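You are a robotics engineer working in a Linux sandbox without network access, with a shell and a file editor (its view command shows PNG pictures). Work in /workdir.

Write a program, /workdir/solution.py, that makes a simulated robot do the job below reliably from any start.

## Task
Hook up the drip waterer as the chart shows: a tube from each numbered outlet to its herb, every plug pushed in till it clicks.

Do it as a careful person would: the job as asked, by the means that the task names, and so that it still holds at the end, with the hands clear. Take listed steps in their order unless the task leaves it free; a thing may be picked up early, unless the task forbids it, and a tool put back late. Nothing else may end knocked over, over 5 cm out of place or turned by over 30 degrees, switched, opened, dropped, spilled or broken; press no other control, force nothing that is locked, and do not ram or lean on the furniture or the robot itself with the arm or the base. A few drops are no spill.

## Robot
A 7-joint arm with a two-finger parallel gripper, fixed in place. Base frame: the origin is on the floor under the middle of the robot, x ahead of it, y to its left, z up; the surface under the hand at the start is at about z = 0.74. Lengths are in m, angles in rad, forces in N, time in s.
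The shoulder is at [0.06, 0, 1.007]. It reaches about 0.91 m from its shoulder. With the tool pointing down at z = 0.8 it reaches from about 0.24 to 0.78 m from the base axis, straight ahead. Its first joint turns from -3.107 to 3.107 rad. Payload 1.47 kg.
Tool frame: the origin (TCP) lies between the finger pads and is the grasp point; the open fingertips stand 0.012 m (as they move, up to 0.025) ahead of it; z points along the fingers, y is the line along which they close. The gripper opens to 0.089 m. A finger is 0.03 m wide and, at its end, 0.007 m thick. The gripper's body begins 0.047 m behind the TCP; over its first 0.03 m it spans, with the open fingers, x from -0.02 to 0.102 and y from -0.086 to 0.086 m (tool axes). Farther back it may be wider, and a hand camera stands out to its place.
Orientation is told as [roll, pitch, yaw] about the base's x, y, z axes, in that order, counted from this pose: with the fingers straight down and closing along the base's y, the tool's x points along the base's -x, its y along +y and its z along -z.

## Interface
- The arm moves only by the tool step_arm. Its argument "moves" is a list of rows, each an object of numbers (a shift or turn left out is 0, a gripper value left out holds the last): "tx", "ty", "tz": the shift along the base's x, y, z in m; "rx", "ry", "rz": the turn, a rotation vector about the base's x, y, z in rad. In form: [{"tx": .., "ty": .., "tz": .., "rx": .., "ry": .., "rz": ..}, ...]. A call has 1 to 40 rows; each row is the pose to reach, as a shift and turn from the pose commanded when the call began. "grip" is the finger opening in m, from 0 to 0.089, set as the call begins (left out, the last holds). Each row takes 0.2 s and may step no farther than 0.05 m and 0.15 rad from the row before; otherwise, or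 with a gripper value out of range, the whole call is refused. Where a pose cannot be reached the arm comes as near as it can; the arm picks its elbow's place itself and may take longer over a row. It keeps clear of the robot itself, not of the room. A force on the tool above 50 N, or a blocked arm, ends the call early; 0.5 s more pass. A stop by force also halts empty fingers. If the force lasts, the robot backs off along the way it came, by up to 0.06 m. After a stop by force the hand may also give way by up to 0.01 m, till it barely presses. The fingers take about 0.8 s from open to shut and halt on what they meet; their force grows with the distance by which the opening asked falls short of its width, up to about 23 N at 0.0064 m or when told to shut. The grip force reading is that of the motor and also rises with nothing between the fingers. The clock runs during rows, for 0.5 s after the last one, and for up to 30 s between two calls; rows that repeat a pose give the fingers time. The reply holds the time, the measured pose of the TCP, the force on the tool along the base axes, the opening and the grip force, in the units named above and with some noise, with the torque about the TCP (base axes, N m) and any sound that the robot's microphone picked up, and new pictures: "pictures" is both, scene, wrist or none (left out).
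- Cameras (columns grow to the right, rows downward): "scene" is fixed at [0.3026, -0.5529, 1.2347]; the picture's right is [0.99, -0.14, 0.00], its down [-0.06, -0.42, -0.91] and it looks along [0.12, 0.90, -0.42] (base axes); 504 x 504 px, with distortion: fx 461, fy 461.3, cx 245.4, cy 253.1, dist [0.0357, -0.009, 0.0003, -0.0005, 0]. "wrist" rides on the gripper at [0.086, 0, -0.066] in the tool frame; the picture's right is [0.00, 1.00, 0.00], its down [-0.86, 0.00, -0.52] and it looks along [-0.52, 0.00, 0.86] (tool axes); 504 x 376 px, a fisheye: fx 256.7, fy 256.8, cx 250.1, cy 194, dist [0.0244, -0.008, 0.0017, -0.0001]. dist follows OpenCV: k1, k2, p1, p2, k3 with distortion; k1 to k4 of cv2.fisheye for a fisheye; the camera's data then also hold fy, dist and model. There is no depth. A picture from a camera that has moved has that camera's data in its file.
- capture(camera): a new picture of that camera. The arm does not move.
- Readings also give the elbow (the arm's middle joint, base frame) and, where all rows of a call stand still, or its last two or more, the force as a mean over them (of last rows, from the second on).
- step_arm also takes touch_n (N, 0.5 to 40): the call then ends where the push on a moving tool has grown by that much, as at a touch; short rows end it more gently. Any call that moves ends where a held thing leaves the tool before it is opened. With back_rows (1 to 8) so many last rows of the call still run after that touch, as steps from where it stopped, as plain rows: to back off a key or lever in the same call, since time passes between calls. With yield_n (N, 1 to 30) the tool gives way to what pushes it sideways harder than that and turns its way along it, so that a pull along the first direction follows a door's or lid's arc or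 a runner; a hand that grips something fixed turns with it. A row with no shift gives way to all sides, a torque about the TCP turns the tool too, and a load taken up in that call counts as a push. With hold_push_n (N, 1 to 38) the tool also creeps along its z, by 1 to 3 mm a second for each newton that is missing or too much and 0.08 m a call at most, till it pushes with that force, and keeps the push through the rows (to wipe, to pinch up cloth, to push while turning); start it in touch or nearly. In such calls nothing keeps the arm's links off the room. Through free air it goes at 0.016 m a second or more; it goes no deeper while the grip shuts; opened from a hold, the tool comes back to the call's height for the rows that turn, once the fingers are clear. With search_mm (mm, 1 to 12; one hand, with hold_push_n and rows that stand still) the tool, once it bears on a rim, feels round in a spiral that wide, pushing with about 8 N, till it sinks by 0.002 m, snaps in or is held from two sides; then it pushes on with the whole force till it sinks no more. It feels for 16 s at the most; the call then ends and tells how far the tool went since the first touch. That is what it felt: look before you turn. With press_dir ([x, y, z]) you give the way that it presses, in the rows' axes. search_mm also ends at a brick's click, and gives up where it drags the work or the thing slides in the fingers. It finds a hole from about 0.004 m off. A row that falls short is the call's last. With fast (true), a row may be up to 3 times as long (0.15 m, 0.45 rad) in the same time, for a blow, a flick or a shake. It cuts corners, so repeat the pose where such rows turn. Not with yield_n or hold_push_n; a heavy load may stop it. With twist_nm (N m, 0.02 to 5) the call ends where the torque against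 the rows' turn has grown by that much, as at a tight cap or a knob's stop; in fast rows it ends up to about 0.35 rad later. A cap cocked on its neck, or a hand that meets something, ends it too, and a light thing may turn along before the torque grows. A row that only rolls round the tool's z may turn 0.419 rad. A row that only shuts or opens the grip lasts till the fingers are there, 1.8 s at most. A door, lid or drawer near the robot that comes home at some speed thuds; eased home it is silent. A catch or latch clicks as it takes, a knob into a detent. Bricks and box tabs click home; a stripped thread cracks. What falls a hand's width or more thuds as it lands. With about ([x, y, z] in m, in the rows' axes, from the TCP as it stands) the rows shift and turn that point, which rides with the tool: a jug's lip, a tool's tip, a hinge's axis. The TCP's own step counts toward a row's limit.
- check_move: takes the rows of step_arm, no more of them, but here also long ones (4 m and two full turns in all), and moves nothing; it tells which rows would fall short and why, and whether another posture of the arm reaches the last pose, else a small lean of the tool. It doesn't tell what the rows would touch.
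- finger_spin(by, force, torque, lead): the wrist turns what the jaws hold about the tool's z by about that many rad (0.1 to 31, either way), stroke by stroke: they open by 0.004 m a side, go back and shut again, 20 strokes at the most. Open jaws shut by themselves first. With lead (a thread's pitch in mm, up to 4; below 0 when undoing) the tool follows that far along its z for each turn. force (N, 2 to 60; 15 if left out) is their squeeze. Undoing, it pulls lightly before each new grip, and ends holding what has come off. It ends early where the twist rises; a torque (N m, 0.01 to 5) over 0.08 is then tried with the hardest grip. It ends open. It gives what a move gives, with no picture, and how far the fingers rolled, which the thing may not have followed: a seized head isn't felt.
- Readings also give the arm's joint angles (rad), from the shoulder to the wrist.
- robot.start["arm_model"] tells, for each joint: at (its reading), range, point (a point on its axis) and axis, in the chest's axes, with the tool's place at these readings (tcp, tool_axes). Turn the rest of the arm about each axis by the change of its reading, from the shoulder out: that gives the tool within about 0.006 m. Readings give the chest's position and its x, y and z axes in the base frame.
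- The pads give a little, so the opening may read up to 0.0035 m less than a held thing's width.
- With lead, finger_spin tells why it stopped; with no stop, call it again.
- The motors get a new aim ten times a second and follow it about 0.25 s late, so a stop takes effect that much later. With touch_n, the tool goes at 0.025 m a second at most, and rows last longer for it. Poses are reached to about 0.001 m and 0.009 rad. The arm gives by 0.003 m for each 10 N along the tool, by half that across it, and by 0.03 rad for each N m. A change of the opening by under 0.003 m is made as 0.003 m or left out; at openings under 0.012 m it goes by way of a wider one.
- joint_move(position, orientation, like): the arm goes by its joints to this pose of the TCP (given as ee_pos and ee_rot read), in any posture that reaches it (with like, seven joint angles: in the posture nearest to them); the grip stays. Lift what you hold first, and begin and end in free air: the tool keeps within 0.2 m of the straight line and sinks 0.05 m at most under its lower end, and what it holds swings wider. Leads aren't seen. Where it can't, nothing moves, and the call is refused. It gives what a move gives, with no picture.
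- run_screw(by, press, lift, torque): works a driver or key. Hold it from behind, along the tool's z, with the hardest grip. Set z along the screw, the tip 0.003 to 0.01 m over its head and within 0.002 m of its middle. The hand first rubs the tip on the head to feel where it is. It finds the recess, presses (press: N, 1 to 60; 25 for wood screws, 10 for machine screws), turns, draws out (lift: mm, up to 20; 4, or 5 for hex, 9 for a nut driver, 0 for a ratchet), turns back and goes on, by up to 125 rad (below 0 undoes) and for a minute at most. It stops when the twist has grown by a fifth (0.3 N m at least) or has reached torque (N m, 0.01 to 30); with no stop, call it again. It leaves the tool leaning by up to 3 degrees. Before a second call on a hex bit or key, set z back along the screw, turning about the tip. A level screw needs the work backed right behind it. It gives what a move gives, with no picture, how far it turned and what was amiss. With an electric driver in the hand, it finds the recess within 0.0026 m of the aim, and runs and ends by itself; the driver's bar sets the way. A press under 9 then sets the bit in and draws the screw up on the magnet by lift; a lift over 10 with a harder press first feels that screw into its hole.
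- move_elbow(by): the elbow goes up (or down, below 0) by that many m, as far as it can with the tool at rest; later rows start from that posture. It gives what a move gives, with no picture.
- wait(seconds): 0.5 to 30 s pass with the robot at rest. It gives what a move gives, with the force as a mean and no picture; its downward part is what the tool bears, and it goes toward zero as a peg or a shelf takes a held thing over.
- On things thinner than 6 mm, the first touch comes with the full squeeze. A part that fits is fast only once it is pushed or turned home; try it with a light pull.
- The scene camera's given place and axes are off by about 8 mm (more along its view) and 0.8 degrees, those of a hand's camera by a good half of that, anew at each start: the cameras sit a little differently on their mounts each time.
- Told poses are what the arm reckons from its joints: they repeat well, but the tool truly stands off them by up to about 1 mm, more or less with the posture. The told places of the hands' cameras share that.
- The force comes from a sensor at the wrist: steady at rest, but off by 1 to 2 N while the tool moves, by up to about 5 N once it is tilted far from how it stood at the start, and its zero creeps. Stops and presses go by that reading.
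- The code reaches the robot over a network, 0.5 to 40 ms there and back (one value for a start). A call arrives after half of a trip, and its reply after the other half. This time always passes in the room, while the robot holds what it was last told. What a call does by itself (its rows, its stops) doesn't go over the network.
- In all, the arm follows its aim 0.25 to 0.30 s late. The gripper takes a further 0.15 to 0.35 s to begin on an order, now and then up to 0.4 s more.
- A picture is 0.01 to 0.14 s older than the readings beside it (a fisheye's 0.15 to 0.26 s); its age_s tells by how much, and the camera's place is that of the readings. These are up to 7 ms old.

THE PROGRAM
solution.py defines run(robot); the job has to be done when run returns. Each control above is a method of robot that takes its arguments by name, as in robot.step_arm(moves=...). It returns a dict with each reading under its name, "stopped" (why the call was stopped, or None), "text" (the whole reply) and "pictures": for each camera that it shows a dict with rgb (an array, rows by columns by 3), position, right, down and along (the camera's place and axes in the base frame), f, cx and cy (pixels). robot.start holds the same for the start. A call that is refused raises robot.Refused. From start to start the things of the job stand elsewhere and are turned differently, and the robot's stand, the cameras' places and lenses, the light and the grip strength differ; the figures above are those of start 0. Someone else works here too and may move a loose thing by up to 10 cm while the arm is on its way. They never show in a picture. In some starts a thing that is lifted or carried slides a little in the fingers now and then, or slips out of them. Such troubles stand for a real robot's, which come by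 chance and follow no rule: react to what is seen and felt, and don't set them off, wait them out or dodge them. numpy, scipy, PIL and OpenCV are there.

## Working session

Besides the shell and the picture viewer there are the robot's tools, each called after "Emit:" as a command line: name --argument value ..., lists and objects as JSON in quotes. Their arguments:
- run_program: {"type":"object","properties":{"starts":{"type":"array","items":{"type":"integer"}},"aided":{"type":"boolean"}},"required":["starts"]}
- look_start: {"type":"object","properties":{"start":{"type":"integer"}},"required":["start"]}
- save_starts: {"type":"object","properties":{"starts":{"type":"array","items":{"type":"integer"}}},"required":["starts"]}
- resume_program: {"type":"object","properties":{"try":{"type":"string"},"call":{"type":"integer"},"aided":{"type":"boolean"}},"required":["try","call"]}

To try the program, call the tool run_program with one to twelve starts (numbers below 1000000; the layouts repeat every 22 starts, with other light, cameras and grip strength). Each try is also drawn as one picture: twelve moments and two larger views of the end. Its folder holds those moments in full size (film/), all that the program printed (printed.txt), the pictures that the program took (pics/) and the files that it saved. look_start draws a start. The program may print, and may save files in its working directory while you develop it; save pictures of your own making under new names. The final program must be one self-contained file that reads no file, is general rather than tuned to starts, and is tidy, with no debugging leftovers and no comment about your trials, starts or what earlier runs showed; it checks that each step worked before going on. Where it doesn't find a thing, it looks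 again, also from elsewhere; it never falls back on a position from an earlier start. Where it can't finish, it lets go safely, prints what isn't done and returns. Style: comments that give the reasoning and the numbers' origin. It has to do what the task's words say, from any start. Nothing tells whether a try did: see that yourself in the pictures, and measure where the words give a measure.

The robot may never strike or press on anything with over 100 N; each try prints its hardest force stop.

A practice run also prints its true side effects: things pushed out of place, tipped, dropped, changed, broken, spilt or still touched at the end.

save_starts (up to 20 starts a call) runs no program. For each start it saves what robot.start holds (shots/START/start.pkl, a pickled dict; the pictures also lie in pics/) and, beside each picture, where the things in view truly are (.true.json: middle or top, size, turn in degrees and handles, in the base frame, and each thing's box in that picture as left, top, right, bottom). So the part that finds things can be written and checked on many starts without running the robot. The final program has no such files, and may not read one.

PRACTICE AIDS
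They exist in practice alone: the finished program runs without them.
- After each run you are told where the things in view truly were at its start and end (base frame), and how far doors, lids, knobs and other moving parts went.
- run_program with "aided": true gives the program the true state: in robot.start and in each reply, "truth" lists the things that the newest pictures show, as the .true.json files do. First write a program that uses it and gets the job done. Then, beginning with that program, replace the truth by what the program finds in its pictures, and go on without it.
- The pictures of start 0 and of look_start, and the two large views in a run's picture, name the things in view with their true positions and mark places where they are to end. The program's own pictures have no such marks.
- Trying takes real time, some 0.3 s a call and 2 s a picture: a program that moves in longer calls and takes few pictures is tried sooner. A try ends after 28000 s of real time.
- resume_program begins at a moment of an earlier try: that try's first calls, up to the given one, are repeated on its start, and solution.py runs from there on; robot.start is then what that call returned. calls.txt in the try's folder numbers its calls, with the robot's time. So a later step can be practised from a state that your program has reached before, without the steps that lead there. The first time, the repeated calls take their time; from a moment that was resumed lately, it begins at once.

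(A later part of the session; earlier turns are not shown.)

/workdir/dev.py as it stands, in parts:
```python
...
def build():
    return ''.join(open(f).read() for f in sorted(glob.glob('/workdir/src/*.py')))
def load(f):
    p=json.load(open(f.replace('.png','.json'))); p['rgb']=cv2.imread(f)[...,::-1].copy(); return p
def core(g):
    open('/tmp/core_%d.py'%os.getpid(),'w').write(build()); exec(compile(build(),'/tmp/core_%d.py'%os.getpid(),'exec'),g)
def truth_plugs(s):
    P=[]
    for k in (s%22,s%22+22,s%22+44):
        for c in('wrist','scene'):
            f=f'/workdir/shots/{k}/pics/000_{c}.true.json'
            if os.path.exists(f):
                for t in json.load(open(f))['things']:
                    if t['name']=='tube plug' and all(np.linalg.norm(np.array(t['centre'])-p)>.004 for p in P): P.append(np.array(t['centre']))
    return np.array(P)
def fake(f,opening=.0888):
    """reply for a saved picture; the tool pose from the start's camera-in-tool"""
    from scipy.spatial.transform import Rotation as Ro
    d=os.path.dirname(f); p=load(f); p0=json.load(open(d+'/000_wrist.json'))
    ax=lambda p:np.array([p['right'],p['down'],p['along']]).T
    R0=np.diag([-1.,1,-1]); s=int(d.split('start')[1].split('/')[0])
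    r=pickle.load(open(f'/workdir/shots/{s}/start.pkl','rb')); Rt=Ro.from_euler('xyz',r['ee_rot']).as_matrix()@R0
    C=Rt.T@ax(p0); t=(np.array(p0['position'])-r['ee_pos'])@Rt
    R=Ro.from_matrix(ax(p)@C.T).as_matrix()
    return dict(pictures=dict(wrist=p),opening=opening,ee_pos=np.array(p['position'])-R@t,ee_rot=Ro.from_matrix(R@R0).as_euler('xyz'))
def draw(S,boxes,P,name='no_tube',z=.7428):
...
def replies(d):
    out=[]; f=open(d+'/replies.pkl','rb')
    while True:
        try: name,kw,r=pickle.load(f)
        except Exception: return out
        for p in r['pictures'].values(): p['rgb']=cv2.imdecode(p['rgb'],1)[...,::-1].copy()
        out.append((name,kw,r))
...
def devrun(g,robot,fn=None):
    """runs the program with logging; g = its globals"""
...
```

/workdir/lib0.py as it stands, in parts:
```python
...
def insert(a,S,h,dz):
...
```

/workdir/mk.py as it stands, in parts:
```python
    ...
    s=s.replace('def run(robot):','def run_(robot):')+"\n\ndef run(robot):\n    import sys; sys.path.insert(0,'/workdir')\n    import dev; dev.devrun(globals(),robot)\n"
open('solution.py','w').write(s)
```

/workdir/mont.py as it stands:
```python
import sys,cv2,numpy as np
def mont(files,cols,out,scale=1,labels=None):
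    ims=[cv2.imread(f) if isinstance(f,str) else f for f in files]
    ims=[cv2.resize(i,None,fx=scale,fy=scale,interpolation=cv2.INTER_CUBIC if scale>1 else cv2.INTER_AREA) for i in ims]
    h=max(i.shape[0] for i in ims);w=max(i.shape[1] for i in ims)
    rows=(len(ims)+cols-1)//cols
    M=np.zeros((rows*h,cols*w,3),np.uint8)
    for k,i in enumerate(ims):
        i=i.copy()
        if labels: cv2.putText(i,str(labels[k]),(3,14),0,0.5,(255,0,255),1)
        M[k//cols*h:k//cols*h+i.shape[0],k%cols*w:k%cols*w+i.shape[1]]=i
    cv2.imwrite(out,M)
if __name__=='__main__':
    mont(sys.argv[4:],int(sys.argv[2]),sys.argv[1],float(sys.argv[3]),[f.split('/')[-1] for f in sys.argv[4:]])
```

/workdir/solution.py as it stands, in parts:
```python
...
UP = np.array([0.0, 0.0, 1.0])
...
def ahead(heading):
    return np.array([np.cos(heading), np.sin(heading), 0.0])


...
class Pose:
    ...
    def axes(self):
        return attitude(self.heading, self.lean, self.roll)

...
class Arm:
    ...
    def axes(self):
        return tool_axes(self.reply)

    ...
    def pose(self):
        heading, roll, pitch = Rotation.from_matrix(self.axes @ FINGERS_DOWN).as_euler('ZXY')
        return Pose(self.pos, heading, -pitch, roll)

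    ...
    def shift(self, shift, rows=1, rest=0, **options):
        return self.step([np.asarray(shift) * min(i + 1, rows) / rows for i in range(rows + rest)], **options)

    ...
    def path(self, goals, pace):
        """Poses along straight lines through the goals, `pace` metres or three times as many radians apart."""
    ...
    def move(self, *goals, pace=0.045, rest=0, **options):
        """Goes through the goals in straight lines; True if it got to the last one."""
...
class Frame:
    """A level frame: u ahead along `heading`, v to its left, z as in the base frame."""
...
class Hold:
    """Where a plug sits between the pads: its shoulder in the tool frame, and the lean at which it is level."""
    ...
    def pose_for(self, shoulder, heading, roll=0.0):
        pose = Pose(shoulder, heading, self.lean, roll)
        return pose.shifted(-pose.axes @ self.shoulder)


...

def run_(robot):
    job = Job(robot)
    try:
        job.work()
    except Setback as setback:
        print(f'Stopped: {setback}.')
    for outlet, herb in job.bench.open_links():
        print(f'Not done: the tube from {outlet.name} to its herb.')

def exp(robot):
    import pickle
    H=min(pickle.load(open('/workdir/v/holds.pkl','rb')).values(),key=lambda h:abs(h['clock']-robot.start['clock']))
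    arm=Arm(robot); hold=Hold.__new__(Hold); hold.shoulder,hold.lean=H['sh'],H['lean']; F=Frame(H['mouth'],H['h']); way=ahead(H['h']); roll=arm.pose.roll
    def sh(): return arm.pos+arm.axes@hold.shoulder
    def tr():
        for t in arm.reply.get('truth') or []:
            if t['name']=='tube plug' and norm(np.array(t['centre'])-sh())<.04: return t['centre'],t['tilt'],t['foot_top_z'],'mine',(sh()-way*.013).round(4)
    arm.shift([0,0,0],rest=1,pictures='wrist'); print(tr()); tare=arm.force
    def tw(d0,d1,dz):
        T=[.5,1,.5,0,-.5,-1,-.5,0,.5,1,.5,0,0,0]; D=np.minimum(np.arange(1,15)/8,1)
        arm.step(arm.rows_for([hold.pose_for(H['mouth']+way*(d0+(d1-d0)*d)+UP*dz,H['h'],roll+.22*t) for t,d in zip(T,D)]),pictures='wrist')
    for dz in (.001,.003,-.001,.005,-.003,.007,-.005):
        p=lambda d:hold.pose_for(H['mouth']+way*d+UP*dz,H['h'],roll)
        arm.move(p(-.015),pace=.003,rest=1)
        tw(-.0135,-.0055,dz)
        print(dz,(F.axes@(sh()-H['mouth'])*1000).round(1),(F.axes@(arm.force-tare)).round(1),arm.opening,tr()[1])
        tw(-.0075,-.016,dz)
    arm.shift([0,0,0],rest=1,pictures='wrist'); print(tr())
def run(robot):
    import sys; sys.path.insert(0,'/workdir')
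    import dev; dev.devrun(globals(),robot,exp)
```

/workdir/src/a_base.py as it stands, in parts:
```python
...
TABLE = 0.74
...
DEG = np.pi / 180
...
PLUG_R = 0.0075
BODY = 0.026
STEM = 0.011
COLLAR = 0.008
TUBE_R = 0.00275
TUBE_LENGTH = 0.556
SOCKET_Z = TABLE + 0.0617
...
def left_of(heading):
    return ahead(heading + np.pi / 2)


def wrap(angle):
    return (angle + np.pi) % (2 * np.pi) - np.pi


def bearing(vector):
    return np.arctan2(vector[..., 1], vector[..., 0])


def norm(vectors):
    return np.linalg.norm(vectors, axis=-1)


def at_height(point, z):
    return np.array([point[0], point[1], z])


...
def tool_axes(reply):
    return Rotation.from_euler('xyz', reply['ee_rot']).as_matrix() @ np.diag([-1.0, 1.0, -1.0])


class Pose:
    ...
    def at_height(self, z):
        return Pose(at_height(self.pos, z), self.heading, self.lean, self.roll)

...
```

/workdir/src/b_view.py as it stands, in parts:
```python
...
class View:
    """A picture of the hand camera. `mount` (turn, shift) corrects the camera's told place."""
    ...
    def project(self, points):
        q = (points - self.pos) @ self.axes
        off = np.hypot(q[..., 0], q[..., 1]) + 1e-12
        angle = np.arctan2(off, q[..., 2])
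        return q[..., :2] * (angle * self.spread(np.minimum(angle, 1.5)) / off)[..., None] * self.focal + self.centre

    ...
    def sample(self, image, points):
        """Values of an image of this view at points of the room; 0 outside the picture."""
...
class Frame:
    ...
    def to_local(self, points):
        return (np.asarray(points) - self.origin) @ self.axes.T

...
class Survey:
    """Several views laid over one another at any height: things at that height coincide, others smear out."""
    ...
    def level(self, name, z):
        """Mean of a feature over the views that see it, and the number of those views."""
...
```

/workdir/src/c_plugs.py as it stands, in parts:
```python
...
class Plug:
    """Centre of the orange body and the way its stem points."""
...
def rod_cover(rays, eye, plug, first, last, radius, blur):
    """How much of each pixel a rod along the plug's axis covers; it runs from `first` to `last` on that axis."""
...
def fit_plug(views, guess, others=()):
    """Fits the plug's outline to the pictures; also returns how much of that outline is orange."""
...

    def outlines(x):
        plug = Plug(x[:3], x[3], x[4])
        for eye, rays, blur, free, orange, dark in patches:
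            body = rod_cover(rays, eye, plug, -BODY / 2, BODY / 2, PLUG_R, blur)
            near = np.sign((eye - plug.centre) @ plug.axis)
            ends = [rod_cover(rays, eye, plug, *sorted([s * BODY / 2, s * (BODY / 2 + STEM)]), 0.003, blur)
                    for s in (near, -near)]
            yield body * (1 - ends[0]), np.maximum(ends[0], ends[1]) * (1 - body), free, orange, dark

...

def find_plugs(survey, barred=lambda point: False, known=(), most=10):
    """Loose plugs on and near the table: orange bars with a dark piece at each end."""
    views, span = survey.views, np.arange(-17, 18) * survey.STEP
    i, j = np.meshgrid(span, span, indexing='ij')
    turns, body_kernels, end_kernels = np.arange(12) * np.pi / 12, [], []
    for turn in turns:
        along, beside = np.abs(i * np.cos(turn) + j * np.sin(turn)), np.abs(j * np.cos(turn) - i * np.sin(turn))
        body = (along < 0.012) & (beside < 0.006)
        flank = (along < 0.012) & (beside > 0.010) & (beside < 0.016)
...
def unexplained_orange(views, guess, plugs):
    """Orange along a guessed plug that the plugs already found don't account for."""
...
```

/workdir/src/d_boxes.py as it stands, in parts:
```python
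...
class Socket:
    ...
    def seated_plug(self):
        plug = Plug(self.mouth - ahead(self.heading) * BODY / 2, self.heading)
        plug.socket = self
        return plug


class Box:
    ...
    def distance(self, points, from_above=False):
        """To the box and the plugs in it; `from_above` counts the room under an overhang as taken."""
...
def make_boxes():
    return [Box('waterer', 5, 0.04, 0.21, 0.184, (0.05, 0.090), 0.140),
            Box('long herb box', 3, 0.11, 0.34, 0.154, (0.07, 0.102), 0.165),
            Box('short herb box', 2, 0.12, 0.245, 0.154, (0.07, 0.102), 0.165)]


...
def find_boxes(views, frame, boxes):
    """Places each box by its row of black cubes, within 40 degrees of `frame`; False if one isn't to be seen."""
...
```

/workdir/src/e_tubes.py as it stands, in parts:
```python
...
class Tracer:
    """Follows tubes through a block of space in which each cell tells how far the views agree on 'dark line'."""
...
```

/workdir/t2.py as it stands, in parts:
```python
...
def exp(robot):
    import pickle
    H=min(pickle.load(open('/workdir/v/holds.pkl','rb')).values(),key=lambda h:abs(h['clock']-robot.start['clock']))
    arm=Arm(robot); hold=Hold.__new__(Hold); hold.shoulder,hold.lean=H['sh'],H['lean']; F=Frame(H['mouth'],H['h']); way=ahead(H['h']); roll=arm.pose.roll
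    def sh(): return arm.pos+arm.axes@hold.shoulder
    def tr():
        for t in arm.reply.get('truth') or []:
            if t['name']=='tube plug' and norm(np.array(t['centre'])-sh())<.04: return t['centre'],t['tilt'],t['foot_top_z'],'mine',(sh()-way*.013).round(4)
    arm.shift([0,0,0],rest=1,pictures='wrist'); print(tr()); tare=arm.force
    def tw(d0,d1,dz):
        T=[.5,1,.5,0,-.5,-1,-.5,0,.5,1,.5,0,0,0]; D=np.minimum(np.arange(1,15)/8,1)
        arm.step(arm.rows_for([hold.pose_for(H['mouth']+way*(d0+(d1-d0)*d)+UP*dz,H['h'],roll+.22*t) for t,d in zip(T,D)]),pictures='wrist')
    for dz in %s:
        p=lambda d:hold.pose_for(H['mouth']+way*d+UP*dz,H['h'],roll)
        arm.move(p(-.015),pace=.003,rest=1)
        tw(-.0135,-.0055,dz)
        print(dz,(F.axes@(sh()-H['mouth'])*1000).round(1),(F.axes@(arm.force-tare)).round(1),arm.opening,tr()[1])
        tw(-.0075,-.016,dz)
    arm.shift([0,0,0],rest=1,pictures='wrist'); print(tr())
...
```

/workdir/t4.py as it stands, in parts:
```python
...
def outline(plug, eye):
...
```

```bash
cd /workdir && cat > t5.py <<'E'
from t4 import *
H=pickle.load(open('v/holds2.pkl','rb')); h=None
for d,n,g,r in pickle.load(open('v/inhand.pkl','rb')):
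    if g: h=H.get((d,n)); continue
    if not h: continue
    view=View(r,h['mount']); ax=view.tool_axes; lean=h['plean']
    a=ax@[np.cos(lean),0,np.sin(lean)]
    p=Plug(view.tool_pos+ax@h['sh']-a*BODY/2,bearing(a),np.arcsin(a[2]))
    img=cv2.GaussianBlur((view.rgb/view.wood).min(-1).astype(np.float32),(0,0),.7)
    pts,out=outline(p,view.pos); t=np.arange(-.004,.004,.00005); P=pts[:,None]+t[:,None]*out[:,None]
    st=view.sample(img,P+.0004*out[:,None])-view.sample(img,P-.0004*out[:,None]); off=t[st.argmax(1)]*1e3
    print(d,n,'%2.0f %4.1f'%(lean/DEG,(h['z']-TABLE)*1e3),'tip %5.2f'%np.median(off[:6]),'sh',((off[6:10]+off[10:14])/2).round(1),'rear',((off[14:17]+off[17:20])/2).round(1),'stem %.2f body %.2f'%(off[20:26].mean(),off[26:].mean()))
E
python t5.py
```

```text
22 19 18  8.0 tip  3.02 sh [2.5 2.4 2.5 2.4] rear [-4.  -4.  -3.9] stem 1.26 body -0.56
22 20 18  8.0 tip  1.12 sh [2.9 2.8 2.9 2.9] rear [-4. -4. -4.] stem 1.17 body -0.23
22 43 32  8.1 tip  1.20 sh [1.3 1.4 1.5 1.7] rear [-2.  -1.9 -1.7] stem -0.08 body 0.06
22 44 32  8.1 tip  1.05 sh [0.5 0.5 0.4 0.5] rear [ 0.9  1.  -0.3] stem -0.07 body -0.18
22 75 18  7.5 tip  1.05 sh [ 0.   0.2  0.  -0.1] rear [-1.3 -1.  -0.6] stem -0.02 body -0.17
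22 76 18  7.5 tip  1.22 sh [0.2 0.3 0.3 0.2] rear [-1.7 -1.6 -1.1] stem -0.03 body -0.19
22 117 18  7.8 tip  2.95 sh [2.2 1.9 2.1 2.1] rear [2.5 2.8 3.4] stem 1.16 body -0.58
22 118 18  7.8 tip  0.92 sh [1.9 1.8 1.9 1.9] rear [-3.6 -3.3 -2.9] stem 1.14 body -0.59
22 162 18  8.1 tip  1.65 sh [0.8 0.9 0.7 0.7] rear [2.6 2.9 3.4] stem -0.07 body -0.13
22 163 18  8.1 tip  0.95 sh [1.4 1.4 1.3 1.2] rear [-2.9 -3.  -0.3] stem 0.87 body -0.12
22 186 18  7.6 tip  0.17 sh [-0.9 -0.8 -0.9 -0.8] rear [-0.3 -0.1  0.3] stem 0.01 body -0.01
22 210 18  8.6 tip  1.00 sh [-0.1 -0.2 -0.2 -0. ] rear [-1.2 -1.1 -0.7] stem -0.01 body 0.02
22 234 18  8.1 tip  0.60 sh [-0.8 -0.6 -0.7 -0.6] rear [-0.3 -0.3  0.1] stem -0.02 body 0.02
22 258 18  8.2 tip  0.35 sh [-0.9 -0.8 -0.8 -0.7] rear [-0.5 -0.4  0. ] stem -0.00 body -0.01
22 280 18  6.7 tip  0.55 sh [-0.6 -0.5 -0.6 -0.6] rear [-0.  -0.2  0.1] stem 0.05 body 0.07
41 18 18  6.4 tip  3.65 sh [2.4 2.3 2.4 2.4] rear [0.3 0.4 0.6] stem 1.32 body -0.07
41 19 18  6.4 tip  3.65 sh [2.7 2.8 2.8 2.7] rear [-3.7 -3.5 -3.1] stem 1.42 body -0.46
41 41 18  5.1 tip  3.80 sh [2.4 2.4 2.5 2.6] rear [0.4 0.5 0.7] stem 1.36 body -0.35
41 42 18  5.1 tip  2.65 sh [2.7 2.8 2.7 2.8] rear [-3.3 -3.  -2.6] stem 1.27 body -0.19
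41 64 25 10.4 tip -0.18 sh [-1.2 -1.2 -1.2 -1.1] rear [0.7 0.9 1.3] stem -0.09 body -0.23
41 65 25 10.4 tip -0.05 sh [-1.1 -1.1 -1.  -0.9] rear [-0.7 -0.5 -0.1] stem -0.10 body -0.10
41 87 18  4.1 tip  2.50 sh [1.7 1.7 1.8 1.5] rear [-0.1  0.3  0.7] stem 1.18 body -0.29
41 88 18  4.1 tip  1.20 sh [1.7 1.8 1.6 1.5] rear [-2.8 -2.6 -2.2] stem 1.21 body -0.25
41 111 18  7.5 tip  1.20 sh [0.3 0.3 0.2 0.4] rear [-2.  -1.7 -1.4] stem -0.01 body -0.10
41 112 18  7.5 tip  0.85 sh [-0.2 -0.3 -0.2 -0.1] rear [-1.4 -1.2 -0.7] stem 0.02 body -0.08
41 134 18  7.6 tip  3.60 sh [2.9 2.8 2.8 2.7] rear [-2.9 -2.6 -0. ] stem 1.62 body -0.27
41 135 18  7.6 tip  2.12 sh [3.1 3.1 3.  2.9] rear [-4.  -2.6  0.2] stem 2.31 body -0.24
41 200 18  7.8 tip  3.75 sh [3.1 3.1 2.9 2.9] rear [-4. -4. -4.] stem 2.12 body -0.27
41 221 18  7.4 tip  1.30 sh [-0.1 -0.1 -0.   0.1] rear [-0.8 -0.5 -0. ] stem -0.09 body -0.39
41 247 18  8.0 tip  2.35 sh [1.  1.2 1.1 1.2] rear [-2.2 -1.9 -1.4] stem 0.95 body -0.11
41 273 18  4.6 tip  0.25 sh [-1.5 -1.5 -1.5 -1.4] rear [1.5 1.6 2.1] stem 0.14 body 0.02
```

```bash
cd /workdir && cat > t4.py <<'E'
from dev import *
core(globals())
np.set_printoptions(precision=2,suppress=True,linewidth=200)
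BODY=0.025; STEM=0.012
def outline(plug, eye):
    axis=plug.axis; side=np.cross(axis,eye-plug.centre); side/=norm(side); top=np.cross(side,axis)
    pts,out=[],[]
    for s,r,ys in ((BODY/2+STEM,0.002,(0,0.0006,0.0012)),(BODY/2,PLUG_R,(0.0043,0.005,0.0057,0.0064)),(-BODY/2,PLUG_R,(0.0053,0.0058,0.0063))):
        c=plug.centre+s*axis; far=-np.tanh(50*(eye-c)@axis*np.sign(s)/norm(eye-c))
        for y in np.r_[ys,np.negative(ys)]:
            pts.append(c+y*side+far*np.sqrt(r*r-y*y)*top); out.append(np.sign(s)*axis)
    for s,r in ((0.017,.003),(.019,.003),(.021,.003),(0.011,PLUG_R),(.0103,PLUG_R),(.0096,PLUG_R)):
        for k in (-1,1): pts.append(plug.centre+s*axis+k*r*side); out.append(k*side)
    return np.array(pts),np.array(out)
def fit(view,sh,lean,PRI=1):
    ax=view.tool_axes
    def plug_at(x):
        a=ax@[np.cos(lean+x[3]),0,np.sin(lean+x[3])]
        a0=ax@[np.cos(lean),0,np.sin(lean)]
        return Plug(view.tool_pos+ax@sh+x[0]*a0+x[1]*ax[:,1]+x[2]*np.cross(a0,ax[:,1])-a*BODY/2,bearing(a),np.arcsin(a[2]))
    img=cv2.GaussianBlur((view.rgb/view.wood).min(-1).astype(np.float32),(0,0),.7)
    def steps(P,out): return view.sample(img,P+.0004*out)-view.sample(img,P-.0004*out)
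    p=plug_at(np.zeros(4)); pts,out=outline(p,view.pos)
    S=np.array(list(itertools.product(np.arange(-.01,.0101,.0004),np.arange(-.002,.0021,.0004),[0],[0])))
    P=pts+(S[:,:1]*p.axis+S[:,1:2]*ax[:,1])[:,None]
    x=S[np.clip(view.sample(img,P+.0007*out)-view.sample(img,P-.0007*out),0,.4).mean(1).argmax()]
    for reach in (.0015,.001):
        pts,out=outline(plug_at(x),view.pos)
        t=np.arange(-reach,reach+1e-6,.0001)
        st=steps(pts[:,None]+t[:,None]*out[:,None],out[:,None])
        w=np.maximum(st-.7*st.max(1,keepdims=True),0)+1e-9
        off=(w*t).sum(1)/w.sum(1); q=np.clip(st.max(1)/.3,0,1)
        E=view.project(pts+off[:,None]*out); N=view.project(pts+.001*out)-view.project(pts); N/=norm(N)[:,None]
        def mis(x): return np.r_[((view.project(outline(plug_at(x),view.pos)[0])-E)*N).sum(1)*q/.3,PRI*x[2]/.004,PRI*x[3]/.15]
        r=least_squares(mis,x,loss='soft_l1',x_scale=[.001]*3+[.03]); x=r.x
    return x,r.fun[:-2]*.3,q,plug_at(x)
if __name__=='__main__':
  H=pickle.load(open('v/holds2.pkl','rb')); h=None; R=[]
  for d,n,g,r in pickle.load(open('v/inhand.pkl','rb')):
    if g: h=H.get((d,n)); continue
    if not h: continue
    v=View(r,h['mount']); x,res,q,p=fit(v,h['sh'],h['plean'],.3); R.append(res)
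    print(d,n,'lean %.0f z %.1f'%(h['plean']/DEG,(h['z']-TABLE)*1e3),'shift',x[:3]*1e3,'height %.1f'%((h['z']-TABLE-x[2])*1e3),'pitch %.1f (told %.1f)'%(-x[3]/DEG,h['pitch']/DEG),'rms %.2f'%np.sqrt((res**2).mean()),q.mean().round(2))
  print(np.median(R,0))
  h=pickle.load(open('v/holds.pkl','rb'))
  for d,k in (('023',20),('024',44)):
    for n,(name,kw,r) in enumerate(replies(f'runs/{d}_start22')):
      if n and n%3==1 and 'wrist' in r['pictures']:
        v=View(r,h[k]['mount']); x,res,q,p=fit(v,h[k]['sh'],h[k]['lean'],.3)
        t=[t for t in r['truth'] if t['name']=='tube plug' and norm(np.array(t['centre'])-p.centre)<.04][0]
        print(d,n,x[:3]*1e3,'pitch %.1f'%(p.pitch/DEG),t['tilt'],(p.centre-t['centre'])*1e3,'rms %.2f'%np.sqrt((res**2).mean()),q.mean().round(2))
E
python t4.py
```

```text
22 19 lean 18 z 8.0 shift [ 1.38 -0.09  3.56] height 4.4 pitch -0.3 (told 0.0) rms 0.37 0.99
22 20 lean 18 z 8.0 shift [ 1.93 -0.18  3.89] height 4.1 pitch -2.7 (told 0.0) rms 0.29 0.82
22 43 lean 32 z 8.1 shift [ 0.16 -0.03  0.73] height 7.3 pitch 7.5 (told 0.0) rms 0.46 0.83
22 44 lean 32 z 8.1 shift [ 0.07 -0.06  2.4 ] height 5.6 pitch 2.2 (told 0.0) rms 0.12 0.91
22 75 lean 18 z 7.5 shift [-0.  0.  0.] height 7.5 pitch -0.0 (told -4.7) rms 0.41 0.99
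22 76 lean 18 z 7.5 shift [-0.22 -0.13  1.56] height 6.0 pitch -0.8 (told -4.7) rms 0.18 0.99
22 117 lean 18 z 7.8 shift [1.22 0.15 3.05] height 4.7 pitch -1.2 (told 0.0) rms 0.37 0.94
22 118 lean 18 z 7.8 shift [1.17 0.61 3.15] height 4.6 pitch -3.8 (told 0.0) rms 0.55 0.82
22 162 lean 18 z 8.1 shift [ 0.27 -0.06  1.78] height 6.3 pitch -0.5 (told 0.0) rms 0.14 0.96
22 163 lean 18 z 8.1 shift [0.81 0.07 0.89] height 7.2 pitch 2.7 (told 0.0) rms 0.19 0.82
22 186 lean 18 z 7.6 shift [-0.83 -0.12  0.34] height 7.3 pitch -1.7 (told -7.2) rms 0.16 1.0
22 210 lean 18 z 8.6 shift [-0.17  0.19  0.51] height 8.1 pitch -0.9 (told -7.8) rms 0.21 1.0
22 234 lean 18 z 8.1 shift [-0.47 -0.23 -0.01] height 8.1 pitch -2.0 (told -8.3) rms 0.22 1.0
22 258 lean 18 z 8.2 shift [-0.91  0.05  0.87] height 7.3 pitch -1.8 (told -6.6) rms 0.24 1.0
22 280 lean 18 z 6.7 shift [-0.26 -0.11 -0.85] height 7.5 pitch -0.5 (told -7.6) rms 0.13 1.0
41 18 lean 18 z 6.4 shift [ 2.92 -0.14 -1.4 ] height 7.8 pitch -0.2 (told -9.0) rms 0.17 0.96
41 19 lean 18 z 6.4 shift [ 2.9   0.24 -0.71] height 7.1 pitch 0.6 (told -9.0) rms 0.37 0.98
41 41 lean 18 z 5.1 shift [ 2.58 -0.4   0.35] height 4.7 pitch -2.9 (told -6.4) rms 0.42 0.9
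41 42 lean 18 z 5.1 shift [ 2.98 -0.15 -1.28] height 6.4 pitch 0.7 (told -6.4) rms 0.57 0.84
41 64 lean 25 z 10.4 shift [-1.54 -0.13  2.65] height 7.7 pitch -4.1 (told -4.9) rms 0.31 0.88
41 65 lean 25 z 10.4 shift [-1.54 -0.14  3.15] height 7.2 pitch -3.9 (told -4.9) rms 0.16 1.0
41 87 lean 18 z 4.1 shift [1.43 0.62 0.65] height 3.4 pitch -0.2 (told 4.6) rms 0.50 0.89
41 88 lean 18 z 4.1 shift [ 1.5   0.57 -1.15] height 5.2 pitch 4.7 (told 4.6) rms 0.57 0.83
41 111 lean 18 z 7.5 shift [-0.35  0.05  1.82] height 5.6 pitch -0.5 (told -4.3) rms 0.30 1.0
41 112 lean 18 z 7.5 shift [-0.61  0.37  1.44] height 6.0 pitch -0.8 (told -4.3) rms 0.28 1.0
41 134 lean 18 z 7.6 shift [2.04 0.37 2.47] height 5.1 pitch -1.1 (told 0.0) rms 0.27 0.87
41 135 lean 18 z 7.6 shift [1.97 0.41 2.98] height 4.6 pitch 1.0 (told 0.0) rms 0.42 0.71
41 200 lean 18 z 7.8 shift [1.79 0.02 3.66] height 4.1 pitch -1.0 (told 0.0) rms 0.21 1.0
41 221 lean 18 z 7.4 shift [-0.05  0.07  0.96] height 6.4 pitch -4.6 (told -7.3) rms 0.37 1.0
41 247 lean 18 z 8.0 shift [0.9  0.06 1.59] height 6.5 pitch -4.5 (told -8.3) rms 0.35 1.0
41 273 lean 18 z 4.6 shift [-0.32 -0.04 -1.9 ] height 6.5 pitch -4.7 (told -8.5) rms 0.29 1.0
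[ 0.03  0.03  0.05  0.03  0.03  0.   -0.01 -0.09 -0.01 -0.06 -0.05 -0.09 -0.06  0.    0.08 -0.16 -0.39  0.2   0.12 -0.15 -0.04 -0.01 -0.07  0.01 -0.04 -0.06  0.12  0.37  0.09  0.1   0.12  0.06]
023 1 [ 1.55 -0.08  4.14] pitch -3.3 90 [-1.42  0.11 -3.3 ] rms 0.28 0.81
023 4 [1.9  0.47 4.97] pitch -4.4 90 [-1.15  0.32 -2.15] rms 0.59 0.76
023 7 [2.29 0.27 6.47] pitch -6.2 85 [-0.8   0.16 -1.73] rms 0.40 0.64
023 10 [ 0.08 -0.03  5.25] pitch -2.2 95 [-0.98  0.51 -3.06] rms 0.36 0.75
023 13 [ 0.99 -0.15  6.77] pitch -6.1 84 [-0.45  0.61 -1.58] rms 0.13 0.81
023 16 [-2.53 -0.54 12.04] pitch -0.2 73 [-3.2   0.86 -5.04] rms 0.27 0.79
023 19 [-2.95 -0.4  12.77] pitch 2.7 57 [-0.95  0.06 -3.43] rms 0.40 0.94
023 22 [-3.38 -0.44 12.9 ] pitch 1.5 57 [-1.71  0.32 -3.35] rms 0.43 0.76
024 1 [ 0.08 -0.16  2.71] pitch 1.9 90 [-0.56 -0.02 -2.06] rms 0.11 0.91
024 4 [ 0.6  -1.15  3.57] pitch -0.9 87 [-0.73  0.8  -1.65] rms 0.44 0.92
024 7 [ 1.02 -0.89  4.58] pitch -0.9 85 [-0.46  0.18 -2.23] rms 0.20 0.83
024 10 [-0.83 -0.29  5.7 ] pitch 6.6 80 [-0.65 -0.06 -4.34] rms 0.36 0.85
024 13 [-0.21 -1.39  5.14] pitch 1.4 82 [-0.63  1.07 -1.89] rms 0.38 0.87
024 16 [-1.3  -0.78  7.84] pitch 9.6 72 [-1.01  0.57 -4.58] rms 0.33 0.9
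024 19 [-1.88 -0.39  6.96] pitch 14.4 70 [-0.48  0.31 -4.43] rms 0.55 0.91
024 22 [-1.91 -0.62  7.35] pitch 13.9 70 [-0.46  0.21 -4.16] rms 0.50 0.9
```

```bash
cd /workdir && cat > t2.py <<'E'
from dev import build
import sys
s=build().replace('def run(robot):','def run_(robot):')+'''
def exp(robot):
    import pickle
    H=min(pickle.load(open('/workdir/v/holds.pkl','rb')).values(),key=lambda h:abs(h['clock']-robot.start['clock']))
    arm=Arm(robot); hold=Hold.__new__(Hold); hold.shoulder,hold.lean=H['sh'],H['lean']; F=Frame(H['mouth'],H['h']); way=ahead(H['h']); roll=arm.pose.roll
    def sh(): return (F.axes@(arm.pos+arm.axes@hold.shoulder-H['mouth'])*1000).round(2)
    def tr():
        arm.shift([0,0,0],pictures='wrist')
        for t in arm.reply.get('truth') or []:
            if t['name']=='tube plug' and norm(np.array(t['centre'])-arm.pos)<.04: return t['centre'],t['tilt']
    p=lambda d,dz:hold.pose_for(H['mouth']+way*d+UP*dz,H['h'],roll)
    arm.move(p(-.018,.018),pace=.01)
    for tn,pace in ((1,.0005),(1,.0005),(1.5,.0005),(1,.001),(2,.001)):
        arm.move(p(-.007,.0175),pace=.01,rest=1); tare=arm.force
        arm.shift(-UP*.009,rows=int(.009/pace),touch_n=tn)
        print(tn,pace,sh(),(F.axes@(arm.force-tare)).round(1),arm.reply['stopped'][:18] if arm.reply['stopped'] else None,tr())
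    arm.move(p(-.007,.0165),pace=.01,rest=1); tare=arm.force
    for k in range(9):
        arm.shift(-UP*.0006,rest=1); print(sh(),(F.axes@(arm.force-tare)).round(2))
        if (arm.force-tare)[2]>3: break
    print(tr())
def run(robot):
    import sys; sys.path.insert(0,'/workdir')
    import dev; dev.devrun(globals(),robot,exp)
'''
open('solution.py','w').write(s)
E
python t2.py
```

```text
(no output)
```

Emit:
resume_program --try "021_start22" --call 44 --aided true

```text
start 22: the program ran to its end; ended at 167 s after 27 calls; force stops 0; side effects: drip tube a is still touched; picture: runs/025_start22/film.png
truly, at the start (base frame, m): drip tube middle [0.283, 0.233, 0.743]; tube plug middle [0.245, 0.529, 0.747], turned 9.0 degrees; tube plug middle [0.302, -0.064, 0.747], turned -176.0 degrees; drip tube middle [0.259, 0.435, 0.745]; tube plug middle [0.278, 0.731, 0.747], turned 3.0 degrees; tube plug middle [0.237, 0.138, 0.747], turned -180.0 degrees; drip tube middle [0.327, 0.364, 0.743]; tube plug middle [0.343, 0.662, 0.747], turned -3.0 degrees; tube plug middle [0.312, 0.066, 0.747], turned 177.0 degrees; drip tube middle [0.374, 0.219, 0.743]; tube plug middle [0.357, 0.517, 0.747], turned 3.0 degrees; tube plug middle [0.391, -0.079, 0.747], turned -176.0 degrees; drip tube middle [0.405, 0.284, 0.743]; tube plug middle [0.394, 0.582, 0.747], turned 2.0 degrees; tube plug middle [0.415, -0.015, 0.747], turned -177.0 degrees; long herb box middle [0.542, 0.033, 0.826], turned -97.0 degrees
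truly, at the end (base frame, m): drip tube middle [0.283, 0.233, 0.743]; tube plug middle [0.245, 0.529, 0.748], turned 8.0 degrees; tube plug middle [0.302, -0.064, 0.747], turned -176.0 degrees; drip tube middle [0.269, 0.388, 0.759]; tube plug middle [0.45, 0.554, 0.815], turned -67.0 degrees; tube plug middle [0.239, 0.113, 0.748], turned -174.0 degrees; drip tube middle [0.327, 0.364, 0.743]; tube plug middle [0.343, 0.662, 0.747], turned -3.0 degrees; tube plug middle [0.312, 0.066, 0.747], turned 177.0 degrees; drip tube middle [0.374, 0.219, 0.743]; tube plug middle [0.357, 0.517, 0.748], turned 12.0 degrees; tube plug middle [0.391, -0.079, 0.748], turned -177.0 degrees; drip tube middle [0.348, 0.351, 0.747]; tube plug middle [0.424, 0.629, 0.748], turned 162.0 degrees; tube plug middle [0.412, 0.09, 0.748], turned 31.0 degrees; short herb box middle [0.54, 0.624, 0.826], turned -86.0 degrees
1 0.0005 [-6.95 -0.64 15.39] [ 0.1 -0.5  0.5] stopped in row 8:  ([0.45, 0.554, 0.816], 90)
1 0.0005 [-6.64  0.38 15.16] [0.  0.  0.8] stopped in row 6:  ([0.45, 0.555, 0.816], 90)
1.5 0.0005 [-6.99 -0.36 15.06] [-0.1 -0.3  0. ] stopped in row 7:  ([0.449, 0.555, 0.816], 90)
1 0.001 [-7.46  0.34 14.99] [-0.1 -0.1  0.8] stopped in row 5:  ([0.449, 0.555, 0.816], 91)
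2 0.001 [-6.65  0.27 14.46] [0.3 0.3 0.7] stopped in row 5:  ([0.45, 0.555, 0.816], 91)
[-6.6  -0.19 16.89] [-0.21 -0.19  0.1 ]
[-6.79 -0.08 15.69] [0.01 0.1  0.2 ]
[-6.49 -0.1  14.69] [ 0.02  0.3  -0.2 ]
[-6.59 -0.09 14.79] [-0.09  0.21  0.1 ]
[-6.43  0.07 14.55] [-0.3   0.02  1.6 ]
[-6.44 -0.03 14.55] [0.11 0.19 1.8 ]
[-6.84 -0.61 13.91] [0.12 0.29 2.6 ]
[-7.03 -0.49 13.01] [-0.19  0.21  3.  ]
[-7.03 -0.49 13.01] [0.01 0.1  3.  ]
([0.45, 0.554, 0.815], 95)
```

```bash
cd /workdir && python - <<'E'
import re
s=open('src/a_base.py').read()
s=s.replace("""BODY = 0.026
STEM = 0.011
COLLAR = 0.008""","""BODY = 0.025
STEM = 0.012
COLLAR = 0.010""").replace("TUBE_LENGTH = 0.556","TUBE_LENGTH = 0.554")
open('src/a_base.py','w').write(s)
E
cat > t6.py <<'E'
from dev import *
import re
core(globals())
out={}
for d in ('22','41'):
    R=[]; f=open(f'runs/021_start{d}/replies.pkl','rb')
    while True:
        try: R.append(pickle.load(f)[2])
        except Exception: break
    pics=[]
    for l in open(f'runs/021_start{d}/log.txt'):
        m=re.match(r'  #(\d+) .*PIC',l)
        if m: pics.append(int(m[1]))
        if l.startswith('mount'): mount=np.array(l[7:-2].split(),float)
        if l.startswith('stock'): out[d,int(l.split()[1])]=dict(mount=mount,replies=[R[k] for k in pics[-6:]])
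        if l.startswith('close'): out[d,'c',pics[-1]]=dict(mount=mount,replies=[R[k] for k in pics[-2:]])
pickle.dump(out,open('v/surv.pkl','wb')); print(len(out))
E
python t6.py; cat > tl.py <<'E'
from dev import *
core(globals())
np.set_printoptions(precision=3,suppress=True,linewidth=200)
D=pickle.load(open('v/surv.pkl','rb'))
def views_of(key):
    V=[]
    for r in D[key]['replies']:
        r=dict(r); p=dict(r['pictures']['wrist']); p['rgb']=cv2.imdecode(p['rgb'],1)[...,::-1].copy(); r['pictures']=dict(wrist=p); V.append(View(r,D[key]['mount']))
    return V
def scene(key):
    V=views_of(key); fw=np.mean([v.axes[:,0] for v in V],0); h=bearing(fw)+np.pi/2
    mid=[v for v in V][2:4]; row=Frame(np.mean([v.pos for v in V],0)+0.07*ahead(h)+.025*left_of(h),h)
    boxes=make_boxes(); assert find_boxes(V,row,boxes); row=Frame(boxes[0].frame.origin,h)
    S=Survey(V,row); plugs=[]
    for b in boxes:
        for s in b.sockets:
            s.plugged=unexplained_orange(V,s.seated_plug(),[])>.6
            if s.plugged: plugs.append(s.seated_plug())
    plugs+=find_plugs(S,lambda p:min(b.distance(p) for b in boxes)<.004,plugs,10-len(plugs))
    return V,row,boxes,S,plugs
E
cat > t7.py <<'E'
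from tl import *
V,row,boxes,S,P=scene(('22',2)); T=Tracer(S,boxes)
for p in P: print(row.to_local(p.centre),(p.heading-row.heading)/DEG,p.pitch/DEG)
ims=[cv2.cvtColor(np.clip(T.cost[k]*255,0,255).astype(np.uint8),cv2.COLOR_GRAY2BGR)[::-1,::-1][180:380,240:760] for k in (0,1,2,3,4,5)]
mont(ims,3,'v/a.png',1,range(6))
E
time python t7.py
```

```text
86
[-0.247 -0.216  0.745] 91.12597826899956 -0.27718494685064116
[-0.172 -0.287  0.746] 86.02935846469094 -1.102672744702935
[-0.09  -0.431  0.746] 93.23775811933073 3.0518451198168806
[-0.148  0.307  0.746] 87.90709601521374 -0.6491277464354521
[-0.132  0.161  0.747] 93.0499219648246 3.0479686875275265
[-0.179 -0.417  0.745] 93.15815921367036 4.230399019813586
[-0.067  0.274  0.748] 72.52064278019893 -2.221165872835518
[-0.213  0.375  0.746] 94.19525476458556 -1.3440100840753715
[-0.242  0.172  0.748] 100.49454950205596 -0.25972957107769423
[-0.07  -0.256  0.754] 131.33707196710756 6.054144595173775
real	0m4.179s
user	0m4.337s
sys	0m0.861s
```

View /workdir/v/a.png

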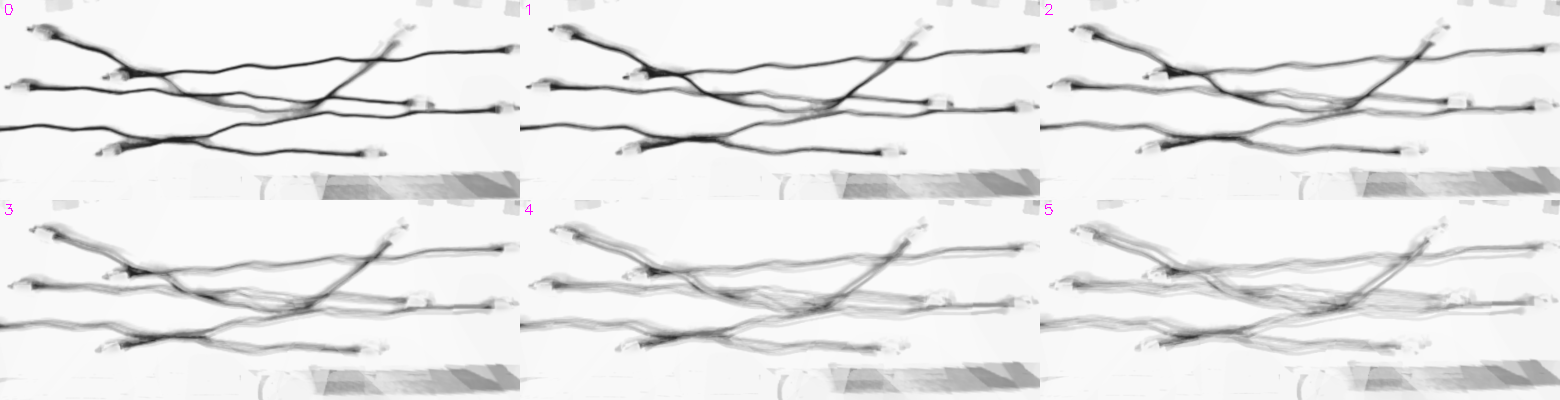

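```bash
cd /workdir && python - <<'E'
from dev import *
out=pickle.load(open('v/inhand.pkl','rb'))
sel=[o for o in out if (o[0],o[1]) in (('22',19),('22',43),('22',117),('22',186),('41',111),('41',134))]
mont([o[3]['pictures']['wrist']['rgb'][:300,:,::-1].copy() for o in sel],3,'v/a.png',1,['%s %d%s'%(o[0],o[1],'g'*o[2]) for o in sel])
E
cat > t7.py <<'E'
from tl import *
for key in D:
    if key[1]!='c' or key[2]>330: continue
    V=views_of(key); v=V[-1]; c=at_height(v.pos,TABLE+PLUG_R); h=bearing(v.tool_axes[:,0])
    out=[]
    for hh in (h,):
        p,sh=fit_plug(V,Plug(c,hh)); p,sh=fit_plug(V,p)
        out.append((sh,Frame(c,h).to_local(p.centre)*1000-[0,0,740],p.pitch/DEG))
    print(key,'%.2f'%out[0][0],out[0][1].round(1),'%.1f'%out[0][2])
E
python t7.py
```

```text
('22', 'c', 13) 0.89 [-2.9 -3.1  7.3] 7.8
('22', 'c', 37) 0.89 [0.4 2.3 7.8] -9.1
('22', 'c', 60) 0.08 [0.  0.  7.5] 0.0
('22', 'c', 69) 0.89 [0.  0.  7.5] 0.0
('22', 'c', 93) 0.91 [-1.3 -3.5  6.8] 6.8
('22', 'c', 110) 0.90 [-0.4 -3.7  6.3] 8.1
('22', 'c', 156) 0.91 [-2.1 -3.1  7.3] -8.6
('22', 'c', 180) 0.91 [-3.5  0.6  8.1] -9.5
('22', 'c', 204) 0.85 [0.  0.  7.5] 0.0
('22', 'c', 228) 0.83 [0.  0.  7.5] 0.0
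('22', 'c', 252) 0.83 [0.  0.  7.5] 0.0
('22', 'c', 274) 0.89 [-4.1 -0.2  7.5] -9.5
('22', 'c', 298) 0.87 [0.  0.  7.5] 0.0
('22', 'c', 322) 0.85 [0.  0.  7.5] 0.0
('41', 'c', 12) 0.92 [-6.5 -3.   6.5] 8.2
('41', 'c', 35) 0.18 [0.  0.  7.5] 0.0
('41', 'c', 58) 0.08 [  -2.    -6.6 -196. ] 0.6
('41', 'c', 81) 0.91 [-6.6 -3.6  4.3] 7.5
('41', 'c', 105) 0.72 [0.  0.  7.5] 0.0
('41', 'c', 128) 0.39 [0.  0.  7.5] 0.0
('41', 'c', 162) 0.03 [0.  0.  7.5] 0.0
('41', 'c', 194) 0.91 [-6.8 -4.   6.3] 5.6
('41', 'c', 215) 0.91 [-7.2 -2.4  8.2] -9.4
('41', 'c', 241) 0.91 [-8.9 -3.3  8.9] -10.2
('41', 'c', 267) 0.91 [-7.3 -2.4  5.4] -10.3
```

View /workdir/v/a.png

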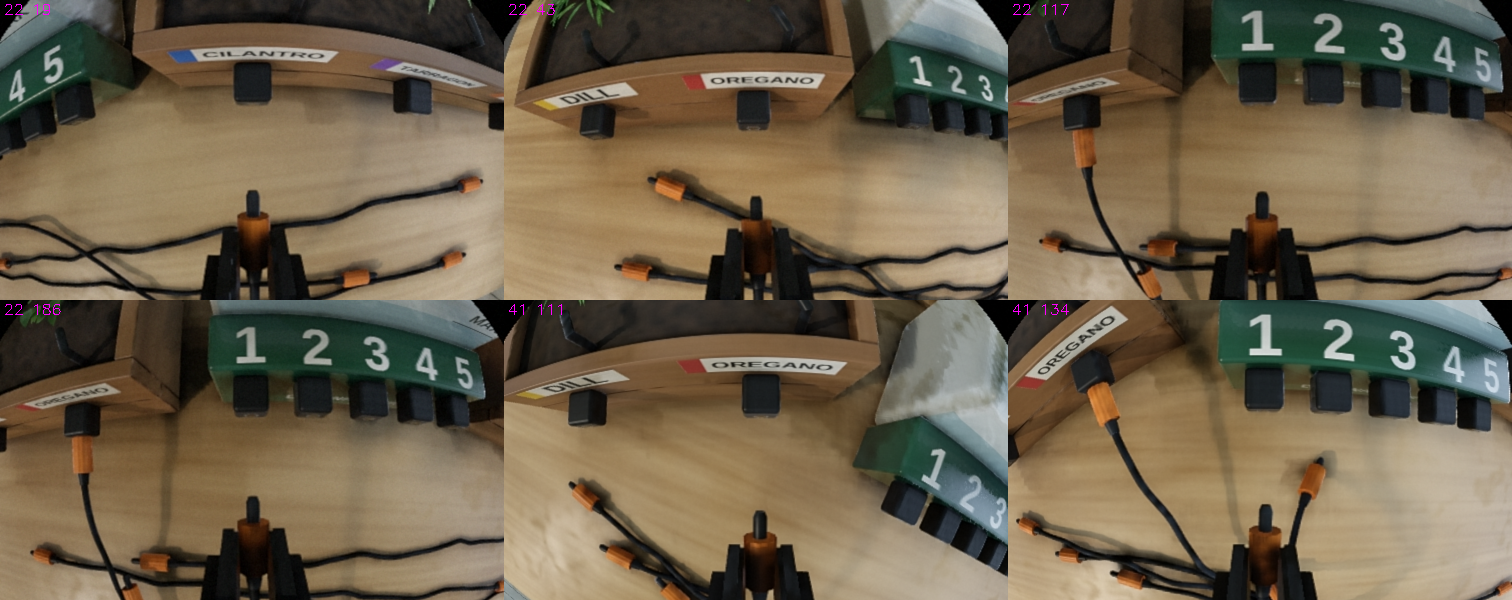

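```bash
cd /workdir && python - <<'E'
s=open('src/c_plugs.py').read()
old=s[s.index("    def outlines(x):"):s.index("def find_plugs")]
new='''    def plug_at(x):
        return Plug(guess.centre + x[:3], wrap(guess.heading + x[3]), guess.pitch + x[4])

    def outlines(x):
        plug = plug_at(x)
        for eye, rays, blur, free, orange, dark in patches:
            # The orange bleeds into its surroundings; by how much is fitted too.
            half, radius = BODY / 2 + x[5], PLUG_R + x[6]
            body = rod_cover(rays, eye, plug, -half, half, radius, blur)
            near = np.sign((eye - plug.centre) @ plug.axis)
            ends = [rod_cover(rays, eye, plug, *sorted([s * half, s * (half + COLLAR)]), STEM_R, blur) for s in (near, -near)]
            yield body * (1 - ends[0]), np.maximum(ends[0], ends[1]) * (1 - body), free, orange, dark

    def misfit(x):
        parts = [np.r_[(body - orange) * free, 0.7 * ends * (1 - dark) * free]
                 for body, ends, free, orange, dark in outlines(x)]
        # Where the pictures don't say otherwise, a plug keeps its height and lies level.
        return np.concatenate(parts + [[x[2] * 60, (guess.pitch + x[4]) * 6, x[5] * 500, x[6] * 500]])

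    x = least_squares(misfit, np.zeros(7), x_scale=[0.003] * 3 + [0.15] * 2 + [0.001] * 2, max_nfev=12, ftol=2e-3).x
    shares = [(body * orange * free).sum() / max((body * free).sum(), 1) for body, _, free, orange, _ in outlines(x)]
    fit_plug.x = x  #dbg
    return plug_at(x), float(np.median(shares))


'''
open('src/c_plugs.py','w').write(s.replace(old,new))
s=open('src/a_base.py').read()
open('src/a_base.py','w').write(s.replace("STEM = 0.012\n","STEM = 0.012\nSTEM_R = 0.003\n"))
E
sed -i "s/'%.1f'%out\[0\]\[2\])/'%.1f'%out[0][2],fit_plug.x[5:]*1000)/" t7.py; python t7.py
```

```text
('22', 'c', 13) 0.87 [-3.  -3.2  6.6] 0.7 [0.849 0.313]
('22', 'c', 37) 0.87 [0.6 2.3 7.2] -2.6 [0.674 0.256]
('22', 'c', 60) 0.08 [-0.5 -1.5  2. ] -3.4 [-2.303 -7.817]
('22', 'c', 69) 0.87 [-1.3  0.4  6.5] -1.0 [0.789 0.563]
('22', 'c', 93) 0.87 [-1.8 -3.8  5.1] -2.4 [0.95  0.554]
('22', 'c', 110) 0.87 [-0.9 -3.9  5.5] -2.1 [0.954 0.338]
('22', 'c', 156) 0.87 [-1.4 -2.9  4.9] 1.7 [0.839 0.521]
('22', 'c', 180) 0.87 [-3.2  0.4  6.7] -2.8 [0.621 0.625]
('22', 'c', 204) 0.87 [-2.8 -0.1  6.9] 0.4 [0.683 0.538]
('22', 'c', 228) 0.86 [-3.1 -0.   6.3] 1.3 [0.693 0.487]
('22', 'c', 252) 0.83 [0.  0.  7.5] 0.0 [0. 0.]
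('22', 'c', 274) 0.86 [-3.  -0.3  4.1] 6.1 [0.534 0.458]
('22', 'c', 298) 0.87 [-2.2 -0.1  6.1] 1.4 [0.757 0.458]
('22', 'c', 322) 0.85 [0.  0.  7.5] 0.0 [0. 0.]
('41', 'c', 12) 0.88 [-6.7 -2.9  4.1] 0.6 [0.964 0.501]
('41', 'c', 35) 0.88 [ -9.1 -12.8   3.9] -0.8 [0.92  0.425]
('41', 'c', 58) 0.08 [ -4.1  -1.8 -59.6] -3.0 [-2.205 -7.833]
('41', 'c', 81) 0.87 [-6.7 -3.8  3.5] 0.3 [0.903 0.442]
('41', 'c', 105) 0.72 [0.  0.  7.5] 0.0 [0. 0.]
('41', 'c', 128) 0.87 [-8.3 -8.7  4.6] -2.7 [0.907 0.474]
('41', 'c', 162) 0.03 [-0.7 -1.4 -8.4] -1.4 [-1.876 -8.045]
('41', 'c', 194) 0.88 [-7.  -4.2  5.4] -0.7 [0.734 0.421]
('41', 'c', 215) 0.87 [-6.4 -2.4  5. ] -0.4 [0.573 0.652]
('41', 'c', 241) 0.87 [-7.9 -3.2  5.5] 4.3 [0.532 0.605]
('41', 'c', 267) 0.87 [-7.1 -2.3  3.3] -4.9 [0.832 0.448]
```

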